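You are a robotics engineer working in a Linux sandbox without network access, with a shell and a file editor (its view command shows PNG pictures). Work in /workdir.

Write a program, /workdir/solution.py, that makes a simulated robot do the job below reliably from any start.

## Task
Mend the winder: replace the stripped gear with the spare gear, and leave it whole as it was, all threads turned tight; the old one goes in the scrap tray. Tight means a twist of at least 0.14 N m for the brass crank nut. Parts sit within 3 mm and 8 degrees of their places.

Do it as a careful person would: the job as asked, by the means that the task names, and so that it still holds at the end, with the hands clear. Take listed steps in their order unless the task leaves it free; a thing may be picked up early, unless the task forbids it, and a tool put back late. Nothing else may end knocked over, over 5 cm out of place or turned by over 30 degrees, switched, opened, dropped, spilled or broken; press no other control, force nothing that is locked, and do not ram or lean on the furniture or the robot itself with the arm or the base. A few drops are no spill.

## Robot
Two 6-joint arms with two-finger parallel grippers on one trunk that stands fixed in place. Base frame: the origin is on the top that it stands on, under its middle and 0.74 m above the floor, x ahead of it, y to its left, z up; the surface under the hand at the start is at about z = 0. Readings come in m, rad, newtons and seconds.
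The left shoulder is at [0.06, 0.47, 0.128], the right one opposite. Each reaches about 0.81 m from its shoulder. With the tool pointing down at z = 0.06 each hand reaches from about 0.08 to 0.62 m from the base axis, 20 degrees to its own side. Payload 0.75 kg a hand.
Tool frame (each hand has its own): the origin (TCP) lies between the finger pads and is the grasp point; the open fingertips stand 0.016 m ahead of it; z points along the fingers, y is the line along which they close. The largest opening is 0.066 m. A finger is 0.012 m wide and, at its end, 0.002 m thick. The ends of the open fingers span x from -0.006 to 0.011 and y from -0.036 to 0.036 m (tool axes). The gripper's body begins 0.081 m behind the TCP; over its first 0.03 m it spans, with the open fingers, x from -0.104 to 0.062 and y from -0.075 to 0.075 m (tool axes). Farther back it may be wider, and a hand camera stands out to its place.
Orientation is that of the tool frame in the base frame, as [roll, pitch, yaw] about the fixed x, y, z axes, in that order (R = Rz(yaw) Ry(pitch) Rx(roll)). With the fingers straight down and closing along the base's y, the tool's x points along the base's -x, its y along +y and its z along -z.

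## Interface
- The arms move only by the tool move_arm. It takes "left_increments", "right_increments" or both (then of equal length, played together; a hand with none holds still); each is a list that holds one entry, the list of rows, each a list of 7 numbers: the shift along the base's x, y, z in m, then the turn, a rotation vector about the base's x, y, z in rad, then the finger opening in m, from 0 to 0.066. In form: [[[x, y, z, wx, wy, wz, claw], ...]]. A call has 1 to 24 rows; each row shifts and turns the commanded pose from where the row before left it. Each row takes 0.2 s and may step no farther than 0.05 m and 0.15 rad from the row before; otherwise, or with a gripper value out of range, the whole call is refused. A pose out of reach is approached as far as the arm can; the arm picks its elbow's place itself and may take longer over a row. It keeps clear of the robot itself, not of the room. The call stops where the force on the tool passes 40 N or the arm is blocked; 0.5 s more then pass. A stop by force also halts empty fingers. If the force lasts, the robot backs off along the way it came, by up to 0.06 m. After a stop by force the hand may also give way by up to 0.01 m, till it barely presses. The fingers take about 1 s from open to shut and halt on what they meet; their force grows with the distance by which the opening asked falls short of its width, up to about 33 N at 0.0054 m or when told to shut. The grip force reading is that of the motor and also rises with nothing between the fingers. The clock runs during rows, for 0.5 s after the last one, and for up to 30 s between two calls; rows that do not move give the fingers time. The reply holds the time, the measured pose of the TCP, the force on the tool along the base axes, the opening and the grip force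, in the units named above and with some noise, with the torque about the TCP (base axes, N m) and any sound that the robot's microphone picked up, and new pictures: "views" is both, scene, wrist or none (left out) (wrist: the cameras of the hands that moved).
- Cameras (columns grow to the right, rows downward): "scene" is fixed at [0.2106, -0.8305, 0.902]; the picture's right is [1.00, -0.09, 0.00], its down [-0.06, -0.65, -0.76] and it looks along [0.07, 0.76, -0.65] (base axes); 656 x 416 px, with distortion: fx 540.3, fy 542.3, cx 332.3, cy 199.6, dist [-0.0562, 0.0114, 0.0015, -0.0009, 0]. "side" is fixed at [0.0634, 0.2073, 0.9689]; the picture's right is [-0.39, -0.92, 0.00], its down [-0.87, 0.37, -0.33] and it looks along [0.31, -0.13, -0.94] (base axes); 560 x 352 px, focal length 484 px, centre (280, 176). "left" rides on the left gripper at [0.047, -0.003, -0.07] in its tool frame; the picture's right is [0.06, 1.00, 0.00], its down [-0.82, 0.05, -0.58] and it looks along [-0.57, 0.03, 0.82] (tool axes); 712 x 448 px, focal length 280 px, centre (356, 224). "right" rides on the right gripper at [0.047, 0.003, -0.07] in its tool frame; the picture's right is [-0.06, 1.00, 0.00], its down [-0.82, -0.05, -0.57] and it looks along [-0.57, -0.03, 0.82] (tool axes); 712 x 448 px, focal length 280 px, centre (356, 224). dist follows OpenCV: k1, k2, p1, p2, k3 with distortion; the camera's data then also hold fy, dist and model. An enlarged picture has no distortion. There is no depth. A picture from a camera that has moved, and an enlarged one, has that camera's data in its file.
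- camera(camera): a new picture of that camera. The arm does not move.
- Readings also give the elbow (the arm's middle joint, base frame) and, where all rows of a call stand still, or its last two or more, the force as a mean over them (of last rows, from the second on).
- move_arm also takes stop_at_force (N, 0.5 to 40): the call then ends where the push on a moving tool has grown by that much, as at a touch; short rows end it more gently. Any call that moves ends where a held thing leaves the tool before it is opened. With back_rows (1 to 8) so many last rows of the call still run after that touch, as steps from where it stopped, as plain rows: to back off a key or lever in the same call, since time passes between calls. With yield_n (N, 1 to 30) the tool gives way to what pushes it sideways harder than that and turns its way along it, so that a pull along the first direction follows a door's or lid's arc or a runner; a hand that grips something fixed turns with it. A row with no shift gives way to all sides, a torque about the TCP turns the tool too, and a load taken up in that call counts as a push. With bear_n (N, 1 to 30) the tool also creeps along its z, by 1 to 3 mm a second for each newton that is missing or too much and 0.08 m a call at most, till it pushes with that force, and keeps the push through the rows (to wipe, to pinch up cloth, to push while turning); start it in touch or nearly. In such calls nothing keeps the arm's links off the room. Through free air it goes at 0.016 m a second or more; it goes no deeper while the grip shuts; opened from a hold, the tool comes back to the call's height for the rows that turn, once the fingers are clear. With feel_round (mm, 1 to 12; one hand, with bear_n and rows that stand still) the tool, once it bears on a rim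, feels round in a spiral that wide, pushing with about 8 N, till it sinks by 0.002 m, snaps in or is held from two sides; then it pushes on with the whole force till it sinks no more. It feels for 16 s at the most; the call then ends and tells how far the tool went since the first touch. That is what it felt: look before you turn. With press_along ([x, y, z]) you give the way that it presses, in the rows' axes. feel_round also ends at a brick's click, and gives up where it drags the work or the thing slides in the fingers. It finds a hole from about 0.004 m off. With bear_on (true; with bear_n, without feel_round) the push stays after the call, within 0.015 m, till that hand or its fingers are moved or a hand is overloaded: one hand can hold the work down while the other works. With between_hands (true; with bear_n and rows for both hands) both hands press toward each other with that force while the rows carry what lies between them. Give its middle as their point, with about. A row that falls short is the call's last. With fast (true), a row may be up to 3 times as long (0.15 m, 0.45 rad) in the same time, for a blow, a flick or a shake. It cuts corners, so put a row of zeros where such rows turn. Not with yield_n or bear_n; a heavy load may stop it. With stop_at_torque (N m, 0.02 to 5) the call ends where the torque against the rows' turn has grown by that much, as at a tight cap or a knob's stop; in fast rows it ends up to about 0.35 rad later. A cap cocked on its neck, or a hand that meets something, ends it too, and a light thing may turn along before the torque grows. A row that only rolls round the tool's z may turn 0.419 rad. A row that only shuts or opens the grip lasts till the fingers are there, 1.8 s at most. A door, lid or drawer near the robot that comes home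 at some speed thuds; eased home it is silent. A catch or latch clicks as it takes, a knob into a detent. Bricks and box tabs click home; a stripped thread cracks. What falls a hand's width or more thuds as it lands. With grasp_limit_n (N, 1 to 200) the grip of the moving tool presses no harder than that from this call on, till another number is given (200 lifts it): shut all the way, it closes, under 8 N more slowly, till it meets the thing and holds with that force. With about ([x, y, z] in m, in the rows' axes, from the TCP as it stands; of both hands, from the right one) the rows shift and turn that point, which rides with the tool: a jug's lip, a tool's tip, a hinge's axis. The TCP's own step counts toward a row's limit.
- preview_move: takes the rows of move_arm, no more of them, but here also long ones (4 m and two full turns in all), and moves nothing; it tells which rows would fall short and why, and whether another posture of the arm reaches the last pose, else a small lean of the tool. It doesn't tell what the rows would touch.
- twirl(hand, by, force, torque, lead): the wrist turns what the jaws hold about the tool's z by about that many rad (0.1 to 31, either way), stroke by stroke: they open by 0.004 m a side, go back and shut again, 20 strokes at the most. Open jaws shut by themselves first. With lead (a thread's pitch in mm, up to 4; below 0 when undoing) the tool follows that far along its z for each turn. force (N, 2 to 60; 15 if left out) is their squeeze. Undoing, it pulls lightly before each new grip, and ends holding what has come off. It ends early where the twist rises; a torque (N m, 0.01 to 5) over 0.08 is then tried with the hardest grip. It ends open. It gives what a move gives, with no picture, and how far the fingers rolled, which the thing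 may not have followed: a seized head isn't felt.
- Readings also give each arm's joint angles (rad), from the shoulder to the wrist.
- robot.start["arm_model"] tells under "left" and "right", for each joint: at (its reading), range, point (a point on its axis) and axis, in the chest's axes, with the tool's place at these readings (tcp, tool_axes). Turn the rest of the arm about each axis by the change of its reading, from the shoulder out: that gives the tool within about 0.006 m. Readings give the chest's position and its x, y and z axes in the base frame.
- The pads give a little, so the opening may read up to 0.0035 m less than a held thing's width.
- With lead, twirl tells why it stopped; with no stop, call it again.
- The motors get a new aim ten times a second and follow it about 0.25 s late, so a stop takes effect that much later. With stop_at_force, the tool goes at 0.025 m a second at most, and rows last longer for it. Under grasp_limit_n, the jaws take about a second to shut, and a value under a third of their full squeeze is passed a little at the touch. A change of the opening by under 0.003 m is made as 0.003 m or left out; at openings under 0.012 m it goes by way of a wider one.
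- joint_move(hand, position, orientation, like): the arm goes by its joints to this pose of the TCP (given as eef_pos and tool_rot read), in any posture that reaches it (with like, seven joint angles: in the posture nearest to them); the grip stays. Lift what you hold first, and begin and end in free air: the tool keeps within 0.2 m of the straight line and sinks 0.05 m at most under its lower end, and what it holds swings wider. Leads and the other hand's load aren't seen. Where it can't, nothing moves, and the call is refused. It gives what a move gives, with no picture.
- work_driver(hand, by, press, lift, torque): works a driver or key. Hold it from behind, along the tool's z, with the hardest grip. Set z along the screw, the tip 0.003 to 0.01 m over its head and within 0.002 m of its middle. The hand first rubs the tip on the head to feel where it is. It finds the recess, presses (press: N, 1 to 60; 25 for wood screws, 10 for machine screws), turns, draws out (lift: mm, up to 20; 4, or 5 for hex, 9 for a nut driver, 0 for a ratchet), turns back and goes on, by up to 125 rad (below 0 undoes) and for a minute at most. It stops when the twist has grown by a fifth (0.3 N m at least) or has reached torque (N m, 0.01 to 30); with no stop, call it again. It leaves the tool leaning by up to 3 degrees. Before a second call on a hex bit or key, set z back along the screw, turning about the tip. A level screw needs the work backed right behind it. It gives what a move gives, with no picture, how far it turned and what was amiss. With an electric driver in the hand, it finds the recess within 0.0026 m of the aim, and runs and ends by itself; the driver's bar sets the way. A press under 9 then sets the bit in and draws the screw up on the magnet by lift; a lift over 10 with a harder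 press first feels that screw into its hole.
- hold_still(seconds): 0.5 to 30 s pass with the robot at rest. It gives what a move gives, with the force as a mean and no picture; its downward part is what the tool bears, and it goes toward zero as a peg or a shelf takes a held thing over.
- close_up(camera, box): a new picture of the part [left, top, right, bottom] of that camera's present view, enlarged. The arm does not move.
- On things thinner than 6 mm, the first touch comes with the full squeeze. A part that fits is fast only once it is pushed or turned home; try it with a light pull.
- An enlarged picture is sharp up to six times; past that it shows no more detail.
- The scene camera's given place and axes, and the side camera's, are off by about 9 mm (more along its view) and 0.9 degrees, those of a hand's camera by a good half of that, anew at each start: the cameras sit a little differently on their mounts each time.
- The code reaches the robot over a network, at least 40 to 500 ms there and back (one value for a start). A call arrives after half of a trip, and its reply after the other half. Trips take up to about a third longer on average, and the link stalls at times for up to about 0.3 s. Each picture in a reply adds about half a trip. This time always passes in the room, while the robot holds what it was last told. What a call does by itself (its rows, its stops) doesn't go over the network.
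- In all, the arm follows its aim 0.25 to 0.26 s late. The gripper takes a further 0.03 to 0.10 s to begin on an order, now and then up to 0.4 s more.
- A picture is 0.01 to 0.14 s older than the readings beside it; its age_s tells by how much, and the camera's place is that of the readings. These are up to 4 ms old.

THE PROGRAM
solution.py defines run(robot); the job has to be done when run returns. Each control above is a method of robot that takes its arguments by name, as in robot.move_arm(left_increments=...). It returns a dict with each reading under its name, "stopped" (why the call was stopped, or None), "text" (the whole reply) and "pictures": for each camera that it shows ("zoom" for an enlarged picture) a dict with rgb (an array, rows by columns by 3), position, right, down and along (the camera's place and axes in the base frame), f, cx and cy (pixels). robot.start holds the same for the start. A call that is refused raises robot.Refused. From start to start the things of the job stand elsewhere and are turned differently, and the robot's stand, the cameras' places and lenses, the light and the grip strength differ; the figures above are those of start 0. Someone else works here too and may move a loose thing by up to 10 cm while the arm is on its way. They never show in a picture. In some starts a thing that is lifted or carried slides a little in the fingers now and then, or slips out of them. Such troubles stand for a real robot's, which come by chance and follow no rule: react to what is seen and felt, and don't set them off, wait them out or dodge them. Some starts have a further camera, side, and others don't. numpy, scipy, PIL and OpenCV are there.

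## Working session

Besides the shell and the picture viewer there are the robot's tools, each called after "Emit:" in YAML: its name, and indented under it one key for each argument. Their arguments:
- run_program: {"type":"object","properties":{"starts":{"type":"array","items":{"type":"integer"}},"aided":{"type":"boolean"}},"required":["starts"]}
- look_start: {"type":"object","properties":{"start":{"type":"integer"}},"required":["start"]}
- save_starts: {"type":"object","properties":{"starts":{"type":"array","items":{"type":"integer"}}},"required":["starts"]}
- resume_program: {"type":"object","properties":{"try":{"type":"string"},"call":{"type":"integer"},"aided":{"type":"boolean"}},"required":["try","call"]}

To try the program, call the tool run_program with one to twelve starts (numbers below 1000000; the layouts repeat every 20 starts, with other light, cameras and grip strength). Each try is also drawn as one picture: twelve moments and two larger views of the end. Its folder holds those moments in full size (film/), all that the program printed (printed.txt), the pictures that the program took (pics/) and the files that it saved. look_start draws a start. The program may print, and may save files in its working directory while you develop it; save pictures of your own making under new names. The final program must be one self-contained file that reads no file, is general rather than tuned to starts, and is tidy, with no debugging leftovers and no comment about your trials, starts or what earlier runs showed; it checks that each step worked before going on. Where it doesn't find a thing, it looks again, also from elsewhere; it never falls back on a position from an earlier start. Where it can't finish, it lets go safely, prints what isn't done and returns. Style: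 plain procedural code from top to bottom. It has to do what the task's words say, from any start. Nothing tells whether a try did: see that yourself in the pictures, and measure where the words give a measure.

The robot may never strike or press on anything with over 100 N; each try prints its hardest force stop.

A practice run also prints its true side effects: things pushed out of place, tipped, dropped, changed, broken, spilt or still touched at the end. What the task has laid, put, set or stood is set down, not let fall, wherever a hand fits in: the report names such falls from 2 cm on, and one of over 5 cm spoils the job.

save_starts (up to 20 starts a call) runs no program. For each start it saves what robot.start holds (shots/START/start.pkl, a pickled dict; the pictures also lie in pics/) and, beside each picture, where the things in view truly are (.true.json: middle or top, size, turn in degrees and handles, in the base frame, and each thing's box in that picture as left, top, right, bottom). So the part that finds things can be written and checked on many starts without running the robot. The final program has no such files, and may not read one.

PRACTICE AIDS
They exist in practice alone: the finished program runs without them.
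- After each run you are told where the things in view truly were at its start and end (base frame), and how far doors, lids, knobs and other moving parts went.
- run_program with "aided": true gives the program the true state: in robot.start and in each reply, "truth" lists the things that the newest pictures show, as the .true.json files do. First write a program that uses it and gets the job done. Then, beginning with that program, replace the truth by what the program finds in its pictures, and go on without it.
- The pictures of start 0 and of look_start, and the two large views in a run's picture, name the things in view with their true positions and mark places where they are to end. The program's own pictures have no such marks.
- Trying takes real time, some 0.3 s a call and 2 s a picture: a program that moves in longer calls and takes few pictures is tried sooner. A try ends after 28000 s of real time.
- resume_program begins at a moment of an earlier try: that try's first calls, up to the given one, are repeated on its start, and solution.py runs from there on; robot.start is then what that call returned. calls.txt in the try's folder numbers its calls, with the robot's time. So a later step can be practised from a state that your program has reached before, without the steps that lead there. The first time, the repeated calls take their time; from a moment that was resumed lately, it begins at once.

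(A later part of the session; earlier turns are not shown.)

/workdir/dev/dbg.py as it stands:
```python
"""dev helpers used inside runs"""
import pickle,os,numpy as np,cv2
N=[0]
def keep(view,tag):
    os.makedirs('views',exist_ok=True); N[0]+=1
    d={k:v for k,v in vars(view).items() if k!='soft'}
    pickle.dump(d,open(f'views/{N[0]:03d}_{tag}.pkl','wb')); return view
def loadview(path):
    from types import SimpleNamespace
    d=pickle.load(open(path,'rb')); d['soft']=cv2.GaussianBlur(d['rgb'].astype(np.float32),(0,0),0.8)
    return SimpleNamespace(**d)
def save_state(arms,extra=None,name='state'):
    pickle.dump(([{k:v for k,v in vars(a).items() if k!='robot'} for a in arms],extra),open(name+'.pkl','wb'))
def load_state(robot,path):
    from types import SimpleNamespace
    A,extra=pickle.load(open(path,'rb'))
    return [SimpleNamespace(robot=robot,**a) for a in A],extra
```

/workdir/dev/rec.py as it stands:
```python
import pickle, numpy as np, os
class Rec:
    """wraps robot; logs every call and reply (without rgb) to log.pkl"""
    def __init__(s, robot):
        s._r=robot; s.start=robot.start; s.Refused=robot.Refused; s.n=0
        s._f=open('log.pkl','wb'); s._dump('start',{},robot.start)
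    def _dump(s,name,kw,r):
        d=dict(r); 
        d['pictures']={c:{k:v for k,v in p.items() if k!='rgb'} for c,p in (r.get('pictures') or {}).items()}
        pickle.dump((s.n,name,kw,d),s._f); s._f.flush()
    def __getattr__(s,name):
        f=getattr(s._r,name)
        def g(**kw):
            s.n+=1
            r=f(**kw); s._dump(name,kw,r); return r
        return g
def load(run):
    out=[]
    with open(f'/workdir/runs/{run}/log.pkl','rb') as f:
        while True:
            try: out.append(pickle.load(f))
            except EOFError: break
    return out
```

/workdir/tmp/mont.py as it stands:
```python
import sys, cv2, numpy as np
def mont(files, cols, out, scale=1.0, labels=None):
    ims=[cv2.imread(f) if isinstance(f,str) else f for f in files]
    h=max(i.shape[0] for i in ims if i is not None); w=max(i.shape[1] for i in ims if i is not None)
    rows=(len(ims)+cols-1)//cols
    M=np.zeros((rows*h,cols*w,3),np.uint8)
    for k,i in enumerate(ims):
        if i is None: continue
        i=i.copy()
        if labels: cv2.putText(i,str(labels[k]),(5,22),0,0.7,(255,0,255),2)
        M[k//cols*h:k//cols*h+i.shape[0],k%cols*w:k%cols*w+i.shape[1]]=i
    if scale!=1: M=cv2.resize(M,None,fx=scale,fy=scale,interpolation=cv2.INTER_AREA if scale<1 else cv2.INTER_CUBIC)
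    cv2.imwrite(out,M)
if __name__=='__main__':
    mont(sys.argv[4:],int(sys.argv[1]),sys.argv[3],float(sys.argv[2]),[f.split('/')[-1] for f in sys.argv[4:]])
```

```bash
cd /workdir/dev; cat p3_model.py shapes0.py xp.py; cat ../solution.py
```

```text
from p2_arm import *
#---8<---

# ---------------------------------------------------------------- fitting shapes to pictures
# A thing is a list of solids (blocks and drums, in millimetres) with a pose.

COLOURS = {'mat': (95, 150, 115), 'wood': (215, 195, 160), 'red': (195, 55, 50), 'white': (225, 220, 210),
           'black': (50, 47, 47), 'brass': (160, 120, 30), 'hole': (45, 35, 25), 'steel': (150, 148, 145),
           'felt': (150, 142, 145), 'yellow': (225, 195, 95), 'shade': (110, 100, 90)}


def block(colour, x0, x1, y0, y1, z0, z1, edges=True):
    return Record(round=False, colour=colour, edges=edges, size=np.array([x0, x1, y0, y1, z0, z1]) / 1000)


def drum(colour, x, y, r0, r1, z0, z1, edges=True):
    return Record(round=True, colour=colour, edges=edges, size=np.array([x, y, r0, r1, z0, z1]) / 1000)


def thing(solids, T):
    return Record(solids=solids, T=T)


def distance_to(solid, eye, d):
    """How far along each ray the solid begins, in its own frame."""
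    with np.errstate(divide='ignore', invalid='ignore'):
        if not solid.round:
            ends = (solid.size.reshape(3, 2).T[:, None] - eye) / d
            near, far = ends.min(0).max(1), ends.max(0).min(1)
            return np.where((near < far) & (near > 0), near, np.inf)
        x, y, r0, r1, z0, z1 = solid.size
        o, taper = eye[:2] - [x, y], (r1 - r0) / (z1 - z0)
        r, dr = r0 + taper * (eye[2] - z0), taper * d[:, 2]
        a, b = np.sum(d[:, :2] ** 2, 1) - dr ** 2, d[:, :2] @ o - r * dr
        wall = (-b - np.sqrt(b * b - a * (o @ o - r * r))) / a
        height = eye[2] + wall * d[:, 2]
        best = np.where((height > z0) & (height < z1) & (wall > 0), wall, np.inf)
        for z, radius in ((z0, r0), (z1, r1)):
            t = (z - eye[2]) / d[:, 2]
            on_lid = (np.linalg.norm(o + t[:, None] * d[:, :2], axis=1) < radius) & (t > 0)
            best = np.where(on_lid, np.minimum(best, t), best)
        return best


def cast(view, things, pixels):
    """For each pixel, the number of the solid that shows there (the last number is the mat), and its depth."""
    d, depths = rays(view, pixels), []
    for item in things:
        camera = inv(item.T) @ view.T
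        depths += [distance_to(solid, camera[:3, 3], d @ camera[:3, :3].T) for solid in item.solids]
    depths = np.array(depths + [np.full(len(d), 9.0)])
    return depths.argmin(0), depths.min(0)


def outline_of(solid, eye, spacing):
    """Points along a solid's edges, with the edges' directions."""
    points, tangents, lines = [], [], []
    if solid.round:
        x, y, r0, r1, z0, z1 = solid.size
        for r, z in ((r0, z0), (r1, z1))[int(z1 - z0 < 2e-4):]:
            count = max(12, int(2 * np.pi * r / spacing))
            a = np.arange(count) * 2 * np.pi / count
            points.append(np.column_stack([x + r * np.cos(a), y + r * np.sin(a), 0 * a + z]))
            tangents.append(np.column_stack([-np.sin(a), np.cos(a), 0 * a]))
        graze = (r0 + (r1 - r0) * (eye[2] - z0) / (z1 - z0)) / max(np.hypot(eye[0] - x, eye[1] - y), 1e-6)
        if abs(graze) < 0.98:
            for a in np.arctan2(eye[1] - y, eye[0] - x) + np.array([-1, 1]) * np.arccos(graze):
                lines.append([[x + r * np.cos(a), y + r * np.sin(a), z] for r, z in ((r0, z0), (r1, z1))])
    else:
        corners = np.stack(np.meshgrid(*solid.size.reshape(3, 2), indexing='ij'), -1).reshape(8, 3)
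        lines = [[corners[i], corners[i + k]] for k in (1, 2, 4) for i in range(8) if not i & k]
    for a, b in np.array(lines).reshape(-1, 2, 3):
        count = int(norm(b - a) / spacing)
        points.append(a + np.outer((np.arange(count) + 1) / (count + 1), b - a))
        tangents.append(np.tile(unit(b - a), (count, 1)))
    return np.vstack(points), np.vstack(tangents)


def expected_edges(view, item, others):
    """The thing's edges that should show in the view, with the change of colour across each."""
    eye = apply(inv(item.T), view.T[:3, 3])
    middle = np.array([0, 0, item.solids[0].size[5]])
    spacing = max(4 * norm(eye - middle) / view.f, 0.0006)
    parts = [(i, *outline_of(solid, eye, spacing)) for i, solid in enumerate(item.solids) if solid.edges]
    owner = np.concatenate([np.full(len(p), i) for i, p, _ in parts])
    points, tangents = np.vstack([p for _, p, _ in parts]), np.vstack([t for _, _, t in parts])
    world = apply(item.T, points)
    pixels, normals = edge_normals(view, world, tangents @ item.T[:3, :3].T)
    depth = apply(inv(view.T), world)[:, 2]
    keep = inside(view, pixels, 2) & (depth > 0.02) & ~behind_fingers(view, pixels)
    owner, points, tangents, pixels, normals, depth = (v[keep] for v in (owner, points, tangents, pixels, normals, depth))
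    things = [item] + list(others)
    palette = np.array([COLOURS[s.colour] for t in things for s in t.solids] + [COLOURS['mat']], float)
    shown, depths = cast(view, things, np.vstack([pixels + k * normals for k in (0.3, -0.3, 2, -2)]))
    shown, depths = shown.reshape(4, -1), depths.reshape(4, -1)
    keep = ((shown[0] == owner) != (shown[1] == owner)) & (depths[:2].min(0) > depth - 0.004)
    keep &= np.all(palette[shown[:2]] == palette[shown[2:]], axis=(0, 2))
    change = palette[shown[0]] - palette[shown[1]]
    change -= 0.55 * change.mean(1, keepdims=True)
    keep &= np.linalg.norm(change, axis=1) > 30
    return Record(points=points[keep], tangents=tangents[keep], change=unit(change[keep]), owner=owner[keep])


def match_edges(view, edges, T, reach):
    points = apply(T, edges.points)
    pixels, normals = edge_normals(view, points, edges.tangents @ T[:3, :3].T)
    response = np.einsum('nkc,nc->nk', slopes(view, pixels, normals, reach), edges.change)
    nearness = np.exp(-0.5 * (np.linspace(-1, 1, response.shape[1]) / 1.2) ** 2)
    offset, strength = peak(response * (nearness if reach > 3 else 1), reach)
    return points, normals, offset, np.clip((strength - 2) / 6, 0, 1)


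RESTING = np.array([0.02, 0.02, 1e-5, 1e-5, 1e-5, 0.5])


def fit_thing(views, item, others=(), slack=RESTING, within=0.006, prior=None):
    """Move the thing till its edges lie on those in the views; gives the share of its edges that were found.

    slack is how far it may lie from the prior pose, in shifts and turns, or the covariance of these."""
    prior = item.T.copy() if prior is None else prior
    firm = np.linalg.inv(slack) if np.ndim(slack) == 2 else np.diag(1 / np.asarray(slack) ** 2)
    scales = [view.f / norm(view.T[:3, 3] - item.T[:3, 3]) for view in views]
    for stage, part in enumerate((1, 1, 0.7, 0.5, 0.3, 0.2, 0.1, 0.05, 0.05)):
        if stage % 2 == 0:
            edges = [expected_edges(view, item, others) for view in views]
        info, pull, found = firm.copy(), firm @ gap(prior, item.T), [np.zeros(1)]
        for view, edge, scale in zip(views, edges, scales):
            if len(edge.points):
                reach = int(np.clip(part * within * scale, 3, 30))
                points, normals, offset, sure = match_edges(view, edge, item.T, reach)
                sharp = max(0.35 * reach, 1.5e-4 * scale)
                weight = sure / (1 + (offset / sharp) ** 2) ** 2 / (4 * sharp ** 2)
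                J = edge_rows(view, points, normals, item.T[:3, 3])
                info, pull = info + J.T @ (J * weight[:, None]), pull + J.T @ (weight * offset)
                found.append(sure * (np.abs(offset) < max(1.3, 5e-4 * scale)))
        item.T = moved(item.T, np.linalg.solve(info, pull))
    item.doubt, item.seen = np.linalg.inv(info), sum(len(f) for f in found)
    return float(np.mean(np.concatenate(found)))
from p3_model import *
base=[block('wood',-101.7,101.7,-54.9,54.9,4,14)]
cover=[block('red',-65.9,93.9,-42.95,42.95,16,36.4),block('red',-5.3,6.7,-21.5,21.5,36.4,50)]
cone=[drum('white',0,0,38,38,52.5,54.5),drum('white',0,0,19.5,19.5,54.5,63),drum('white',0,0,19.5,13.8,63,141.4),drum('shade',0,0,9.9,9.9,141.4,141.5)]
crank=[drum('red',0,0,13.5,13.5,52.7,68),block('red',10,40,-8,8,52.7,61.5),drum('black',33.5,0,9.2,9.2,66.5,89),drum('black',33.5,0,5,5,61.5,66.5)]
nut=[drum('brass',0,0,14.5,14.5,72.3,82.4),drum('hole',0,0,4.2,4.2,82.4,82.5)]
"""exploration helpers"""
from shapes0 import *
from rec import Rec
from dbg import *
np.set_printoptions(precision=1,suppress=True,linewidth=200)
base=[block('wood',-102.1,102.1,-55.1,55.1,4,13.4)]
def arc(arm,q,dz):
    T,points,axes=true_grip(arm,q)
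    return q+np.eye(6)[1]*dz/jacobian(points,axes,T[:3,3])[2,1]
def hover(arm,goal,h):
    return true_grip(arm,arc(arm,solve_joints(arm,goal,arm.q),h))[0]
def dip(arm,depth):
    return follow(arm,np.linspace(arm.q,arc(arm,arm.q,-depth),4),learn=False,least=1e-5)
import sys; sys.path.insert(0,'/workdir/dev')
from xp import *
def run(robot):
    robot=Rec(robot); F=open('out.txt','w')
    def P(*a): print(robot.n,*a,file=F,flush=True)
    arms,W=load_state(robot,'/workdir/runs/018_start14/s159.pkl'); L,R=arms
    W=pickle.load(open('/workdir/dev/W18.pkl','rb'))
    def G(p,hd,lean=0): return fingers_down(apply(W,p),yaw_of(W)+hd,lean)
    def rel(): return (inv(W)@grip_pose(L))[:3,3]*1000
    def snap(tag,*zs):
        v=keep(look(L),tag)
        for p,s in zs: keep(enlarge(L,v,p,s),tag+'z')
        return v
    gears=lambda:thing([drum('black',50,0,37,37,16,26),drum('black',50,0,10,10,26,80),drum('black',-44,0,16,16,16,66)],W)
    def refit(v):
        nonlocal W
        B=thing(base,W); s=fit_thing([v],B,[gears()]); P('  base',round(s,2),gap(B.T,W)[[0,1,5]]*1e3); W=B.T
    H=np.pi/2
    def g(z,dx=0,dy=0,a=0): return G([-0.0075+dx,0.0025+dy,z],H+a)
    move(L,g(0.10),0.04); set_fingers(L,0.028); move(L,g(0.04)); settle(L,g(0.04),0.0008,0.002); move(L,g(0.027),0.005); settle(L,g(0.027))
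    set_fingers(L,0); P('w',L.opening,rel()); z0=rel()[2]/1000; off=rel()/1000-[-0.0075,0.0025,0]; refit(snap('i1',(apply(W,[-0.0075,0,0.026]),0.028)))
    move(L,g(z0+0.022),0.004); snap('i2',(grip_pose(L)[:3,3],0.028)); save_state(arms,(W,z0,off),f's{robot.n}')
    for p,hd in (([-0.0075,0.06,0.07],H),([0.0,0.035,0.11],H-0.7)):
        move(L,G(p,hd),0.02); snap('pin',(apply(W,[-0.0075,0,0.024]),0.015))
    for dx,dy,a in ((0,0,0),(0,0,0.112),(0.0012,0,0),(0,0.0025,0),(0,-0.0035,0.056)):
        e=g(z0+0.016,dx+off[0],dy+off[1],a); h=hover(L,e,0.003); move(L,raised(h,0.003)); ok=settle(L,h,0.0005); P('try',dx,dy,a,ok,rel())
        dip(L,0.009); P('   dip',rel())
        r=move(L,g(z0-0.003,dx+off[0],dy+off[1],a),0.003,learn=False); P('   down',rel(),r['stopped'],r.get('sound'))
        refit(snap('in',(apply(W,[-0.0075,0,0.026]),0.028)))
        move(L,raised(grip_pose(L),0.024),0.004)
```

```bash
cd /workdir/dev; cat util.py dbg.py rec.py vw.py
```

```text
import json,glob,pickle,sys,cv2,numpy as np
sys.path.insert(0,'/workdir/tmp')
from mont import mont
np.set_printoptions(precision=2,suppress=True,linewidth=200)
def loadpic(path):
    p=json.load(open(path[:-4]+'.json'))
    p={k:(np.array(v) if isinstance(v,list) else v) for k,v in p.items()}
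    p['rgb']=cv2.imread(path)[...,::-1].copy()
    return p
def shot(i): return pickle.load(open(f'/workdir/shots/{i}/start.pkl','rb'))
def truth(i):
    T={}
    for f in glob.glob(f'/workdir/shots/{i}/pics/*.true.json'):
        for t in json.load(open(f))['things']: T[t['name']]=t
    return T
def overlay(view,things,im=None):
    from p3_model import expected_edges,project,apply,match_edges
    im=view.rgb[...,::-1].copy() if im is None else im
    for t in things:
        e=expected_edges(view,t,[o for o in things if o is not t])
        if not len(e.points): continue
        _,_,off,sure=match_edges(view,e,t.T,3)
        for u,o,s in zip(project(view,apply(t.T,e.points)),off,sure):
            cv2.circle(im,(int(u[0]*16),int(u[1]*16)),14,(255,255,0) if abs(o)<1.3 and s>0.5 else (255,0,255),-1,cv2.LINE_AA,4)
    return im
def fit_sizes(obs,free,rounds=(0.003,0.002,0.001,0.0005,0.0004)):
    """obs: list of (view, things). free: list of (name,[(solid,index,sign)...]) sizes or (name,thing,axis) poses"""
    from p3_model import expected_edges,project,apply,match_edges,edge_normals,outline_of,inv,moved,norm
    def bump(f,d):
        if len(f)==2:
            for s,i,sg in f[1]: s.size[i]+=sg*d
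        else:
            for t in (f[1] if isinstance(f[1],list) else [f[1]]):
                e=np.zeros(6); e[f[2]]=d; t.T=t.T@moved(np.eye(4),e)
    def locate(solid,pts):
        s=solid.size
        if solid.round:
            h=(pts[:,2]-s[4])/(s[5]-s[4]); a=np.arctan2(pts[:,1]-s[1],pts[:,0]-s[0])
            def f():
                s=solid.size; r=s[2]+h*(s[3]-s[2]); return np.column_stack([s[0]+r*np.cos(a),s[1]+r*np.sin(a),s[4]+h*(s[5]-s[4])])
        else:
            lo,hi=s[0::2].copy(),s[1::2].copy(); h=(pts-lo)/(hi-lo)
            def f(): s=solid.size; return s[0::2]+h*(s[1::2]-s[0::2])
        return f
    for w in rounds:
        C=[]
        for v,ts in obs:
            for t in ts:
                e=expected_edges(v,t,[o for o in ts if o is not t])
                if not len(e.points): continue
                sc=v.f/norm(v.T[:3,3]-apply(t.T,e.points.mean(0))); reach=int(np.clip(w*sc,3,30))
                P,N,off,sure=match_edges(v,e,t.T,reach); sh=max(0.35*reach,1.5e-4*sc)
                for i in np.unique(e.owner):
                    m=e.owner==i; C.append((v,t,locate(t.solids[i],e.points[m]),N[m],off[m],(sure/(1+(off/sh)**2)**2/sh**2)[m]))
        pred=lambda:np.concatenate([np.sum(project(v,apply(t.T,f()))*N,1) for v,t,f,N,_,_ in C])
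        p0=pred(); J=[]
        for f in free: bump(f,1e-5); J.append((pred()-p0)/1e-5); bump(f,-1e-5)
        J=np.array(J).T; off=np.concatenate([c[4] for c in C]); W=np.concatenate([c[5] for c in C])
        H=J.T@(J*W[:,None])+np.diag([1/0.002**2 if len(f)==2 or f[2]<3 else 100 for f in free]); d=np.linalg.solve(H,J.T@(W*off))
        for f,x in zip(free,d): bump(f,x)
    sd=np.sqrt(np.diag(np.linalg.inv(H)))*1000
    print('  '.join(f"{f[0]}={f[1][0][0].size[f[1][0][1]]*1000:.2f}({s:.2f})" for f,s in zip(free,sd) if len(f)==2))
def rectify(view,T,z,x0,x1,y0,y1,px=12,grid=5):
    """view laid on the plane z (mm) of frame T; x right, y up"""
    from p1_geom import project,apply
    xs=np.arange(x0,x1,1/px); ys=np.arange(y1,y0,-1/px); X,Y=np.meshgrid(xs,ys)
    u=project(view,apply(T,np.stack([X,Y,0*X+z],-1)/1000)).astype(np.float32)
    im=cv2.remap(view.rgb[...,::-1].copy(),u[...,0],u[...,1],cv2.INTER_LINEAR)
    im=(255*(im/255.)**0.7).astype(np.uint8)
    if grid:
      for x in range(int(np.ceil(x0/grid))*grid,int(x1)+1,grid):
        for y in range(int(np.ceil(y0/grid))*grid,int(y1)+1,grid):
            cv2.circle(im,(int((x-x0)*px),int((y1-y)*px)),1,(255,255,0),-1)
        if x%10==0: cv2.putText(im,str(x),(int((x-x0)*px)-8,12),0,0.4,(255,0,255))
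    return im
def V(run,n):
    from dbg import loadview
    return loadview(glob.glob(f'/workdir/runs/{run}*/views/{n:03d}_*.pkl')[0])
"""dev helpers used inside runs"""
import pickle,os,numpy as np,cv2
N=[0]
def keep(view,tag):
    os.makedirs('views',exist_ok=True); N[0]+=1
    d={k:v for k,v in vars(view).items() if k!='soft'}
    pickle.dump(d,open(f'views/{N[0]:03d}_{tag}.pkl','wb')); return view
def loadview(path):
    from types import SimpleNamespace
    d=pickle.load(open(path,'rb')); d['soft']=cv2.GaussianBlur(d['rgb'].astype(np.float32),(0,0),0.8)
    return SimpleNamespace(**d)
def save_state(arms,extra=None,name='state'):
    pickle.dump(([{k:v for k,v in vars(a).items() if k!='robot'} for a in arms],extra),open(name+'.pkl','wb'))
def load_state(robot,path):
    from types import SimpleNamespace
    A,extra=pickle.load(open(path,'rb'))
    return [SimpleNamespace(robot=robot,**a) for a in A],extra
import pickle, numpy as np, os
class Rec:
    """wraps robot; logs every call and reply (without rgb) to log.pkl"""
    def __init__(s, robot):
        s._r=robot; s.start=robot.start; s.Refused=robot.Refused; s.n=0
        s._f=open('log.pkl','wb'); s._dump('start',{},robot.start)
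    def _dump(s,name,kw,r):
        d=dict(r); 
        d['pictures']={c:{k:v for k,v in p.items() if k!='rgb'} for c,p in (r.get('pictures') or {}).items()}
        pickle.dump((s.n,name,kw,d),s._f); s._f.flush()
    def __getattr__(s,name):
        f=getattr(s._r,name)
        def g(**kw):
            s.n+=1
            r=f(**kw); s._dump(name,kw,r); return r
        return g
def load(run):
    out=[]
    with open(f'/workdir/runs/{run}/log.pkl','rb') as f:
        while True:
            try: out.append(pickle.load(f))
            except EOFError: break
    return out
from util import *; from dbg import *
run=sys.argv[1]; fs=sorted(glob.glob(f'/workdir/runs/{run}*/views/*.pkl'))
if len(sys.argv)>4: fs=[f for f in fs if int(f.split('/')[-1][:3]) in list(map(int,sys.argv[4:]))]
mont([loadview(f).rgb[...,::-1] for f in fs],int(sys.argv[2]),'/workdir/tmp/m1.png',float(sys.argv[3]),[f.split('/')[-1][:-4] for f in fs])
```

```bash
cd /workdir/dev; ls ../runs/018_start14/views ../runs/018_start14/*.pkl ../runs/019_start14/views; cat ../runs/018_start14/out.txt; cat ../tmp/mont.py; ls ../runs/018_start14
```

```text
../runs/018_start14/log.pkl
../runs/018_start14/s143.pkl
../runs/018_start14/s159.pkl
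../runs/018_start14/s27.pkl
../runs/018_start14/s70.pkl
../runs/018_start14/s98.pkl

../runs/018_start14/views:
001_nut0.pkl
002_nut1.pkl
003_nut2.pkl
004_nut2z.pkl
005_nut3.pkl
006_nut4.pkl
007_nut5.pkl
008_nut5z.pkl
009_a.pkl
010_az.pkl
011_a.pkl
012_az.pkl
013_a.pkl
014_az.pkl
015_crank0.pkl
016_crank1.pkl
017_crank2.pkl
018_crank2z.pkl
019_crank3.pkl
020_crank4.pkl
021_crank5.pkl
022_crank5z.pkl
023_cone0.pkl
024_cone1.pkl
025_cone2.pkl
026_cone2z.pkl
027_cone3.pkl
028_cone4.pkl
029_cone5.pkl
030_cone5z.pkl
031_b.pkl
032_bz.pkl
033_bz.pkl
034_b.pkl
035_bz.pkl
036_bz.pkl
037_b.pkl
038_bz.pkl
039_bz.pkl
040_cover0.pkl
041_cover1.pkl
042_cover2.pkl
043_cover2z.pkl
044_cover3.pkl
045_cover4.pkl
046_cover5.pkl
047_cover5z.pkl
048_c.pkl
049_cz.pkl
050_cz.pkl
051_cz.pkl
052_c.pkl
053_cz.pkl
054_cz.pkl
055_cz.pkl
056_c.pkl
057_cz.pkl
058_cz.pkl
059_cz.pkl

../runs/019_start14/views:
001_i1.pkl
002_i1z.pkl
003_i2.pkl
004_i2z.pkl
005_pin.pkl
006_pinz.pkl
007_pin.pkl
008_pinz.pkl
009_in.pkl
010_inz.pkl
011_in.pkl
012_inz.pkl
013_in.pkl
014_inz.pkl
015_in.pkl
016_inz.pkl
017_in.pkl
018_inz.pkl
10 nut w 0.0283 [50.7  0.2 81.4]
12    [49.3 -0.8 87.1] None None
13    [52.1  0.6 98. ] None None
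14    [ 50.5  -0.3 118.9] None None
21 nut put [ 0.1 -1.4  2.6 -8.9 -1.1 -2.9] None None
53 crank w 0.0258 [52.9  0.4 60.3]
55    [53.1 -0.1 63.4] None None
56    [50.  -0.6 78.7] None None
57    [ 51.5   2.2 105.1] None None
64 crank put [-0.2 -0.2  1.3 -7.7 -0.8  4.6] None None
81 cone w 0.0298 [-42.3   0.  115.4]
83    [-43.4  -0.2 122.6] None None
84    [-43.   -0.5 135. ] None None
85    [-42.3   0.5 158.6] None None
92 cone put [ 1.3 -1.3  0.2 -5.  -3.7  3.6] None None
126 cover w 0.0111 [ 0.5  2.4 39.3]
128    [ 0.6  2.2 44.9] None None
129    [ 0.5  2.2 57.8] None None
130    [  0.7   1.1 122.6] None None
137 cover put [ 0.9 -1.2  0.  -4.3 -4.4  2.1] None None
import sys, cv2, numpy as np
def mont(files, cols, out, scale=1.0, labels=None):
    ims=[cv2.imread(f) if isinstance(f,str) else f for f in files]
    h=max(i.shape[0] for i in ims if i is not None); w=max(i.shape[1] for i in ims if i is not None)
    rows=(len(ims)+cols-1)//cols
    M=np.zeros((rows*h,cols*w,3),np.uint8)
    for k,i in enumerate(ims):
        if i is None: continue
        i=i.copy()
        if labels: cv2.putText(i,str(labels[k]),(5,22),0,0.7,(255,0,255),2)
        M[k//cols*h:k//cols*h+i.shape[0],k%cols*w:k%cols*w+i.shape[1]]=i
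    if scale!=1: M=cv2.resize(M,None,fx=scale,fy=scale,interpolation=cv2.INTER_AREA if scale<1 else cv2.INTER_CUBIC)
    cv2.imwrite(out,M)
if __name__=='__main__':
    mont(sys.argv[4:],int(sys.argv[1]),sys.argv[3],float(sys.argv[2]),[f.split('/')[-1] for f in sys.argv[4:]])
calls.txt
film
film.png
log.pkl
out.txt
pics
printed.txt
s143.pkl
s159.pkl
s27.pkl
s70.pkl
s98.pkl
solution.py
views
```

View /workdir/start0/pics/000_scene.png

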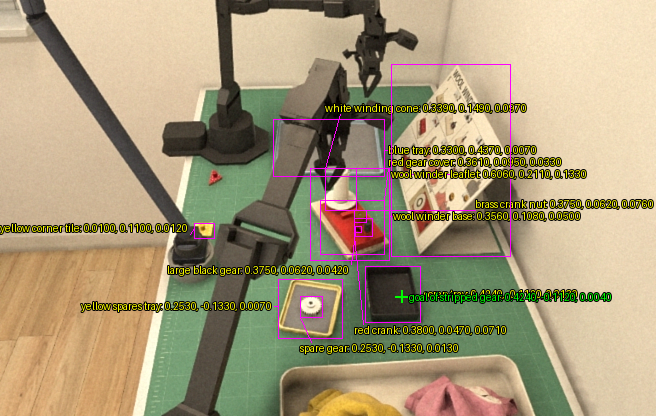

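```bash
cd /workdir/dev; python3 vw.py 018 3 0.75 1 3 7 9 10 12 15 17 21; cp ../tmp/m1.png ../tmp/m2.png; python3 vw.py 018 3 0.75 23 25 29 31 32 33 41 42 46; cp ../tmp/m1.png ../tmp/m3.png;  python3 vw.py 018 3 0.75 48 49 50 51 52 53 56 57 59; cat ../runs/018_start14/solution.py
```

```text
import sys; sys.path.insert(0,'/workdir/dev')
from shapes0 import *
from rec import Rec
from dbg import *
np.set_printoptions(precision=1,suppress=True,linewidth=200)
def run(robot):
    robot=Rec(robot); F=open('out.txt','w')
    def P(*a): print(robot.n,*a,file=F,flush=True)
    arms,W=load_state(robot,'/workdir/runs/017_start14/s78.pkl'); L,R=arms
    def G(p,hd,lean=0): return fingers_down(apply(W,p),yaw_of(W)+hd,lean)
    def rel(): return (inv(W)@grip_pose(L))[:3,3]*1000
    def snap(tag,*zs):
        v=keep(look(L),tag)
        for p,s in zs: keep(enlarge(L,v,p,s),tag+'z')
        return v
    def take(g,o,lift,tag,size):
        set_fingers(L,o); move(L,raised(g,0.03)); move(L,raised(g,0.015)); settle(L,raised(g,0.015),0.0008,0.002); move(L,g,0.005); settle(L,g)
        snap(tag+'0'); r=set_fingers(L,0,grasp_limit_n=200); P(tag,'w',L.opening,rel()); snap(tag+'1')
        for h in (0.01,0.02,lift):
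            r=move(L,raised(g,h),0.004); P('  ',rel(),r['stopped'],r.get('sound'))
        snap(tag+'2',(grip_pose(L)[:3,3],size))
    def put(g,o,high,tag):
        move(L,pose(grip_pose(L)[:3,:3],[*grip_pose(L)[:2,3],high])); move(L,pose(g[:3,:3],[*g[:2,3],high]),0.04); move(L,raised(g,0.015)); snap(tag+'3')
        r=move(L,raised(g,-0.003),0.003); P(tag,'put',gap(grip_pose(L),g)*1e3,r['stopped'],r.get('sound'))
        set_fingers(L,o); move(L,raised(g,0.03),0.008); snap(tag+'4'); move(L,pose(g[:3,:3],[*g[:2,3],high])); snap(tag+'5',(g[:3,3],0.06))
        save_state(arms,W,f's{robot.n}')
    def survey(tag,z,pts):
        for p,hd in (([0.0,0.03,z],0.0),([0.02,0.0,z],1.57),([0.02,0.0,z],-1.57)):
            move(L,G(p,hd),0.04); snap(tag,*[(apply(W,q),s) for q,s in pts])
    take(G([0.0515,0,0.081],0),0.04,0.04,'nut',0.025)
    put(fingers_down([0.13,0.20,0.0017],-np.pi/2),0.04,0.17,'nut')
    survey('a',0.17,[([0.06,0,0.07],0.03)])
    move(L,G([0.0515,0,0.17],0))
    take(G([0.0515,0,0.059],0),0.04,0.045,'crank',0.035)
    put(fingers_down([0.13,0.13,0.0065],-np.pi/2),0.04,0.17,'crank')
    move(L,G([-0.0425,0,0.18],0)); take(G([-0.0425,0,0.115],0),0.05,0.045,'cone',0.05)
    put(fingers_down([0.38,0.24,0.063],-np.pi/2),0.05,0.2,'cone')
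    survey('b',0.13,[([0.05,0,0.06],0.022),([-0.044,0,0.06],0.022)])
    move(L,G([0.0007,0.002,0.13],1.57)); take(G([0.0007,0.002,0.039],1.57),0.028,0.085,'cover',0.08)
    put(fingers_down([0.385,0.11,0.023],0.0-0.001),0.028,0.15,'cover')
    survey('c',0.12,[([0.05,0,0.04],0.04),([-0.0,0,0.025],0.03),([-0.044,0,0.04],0.025)])
    save_state(arms,W,f's{robot.n}')
```

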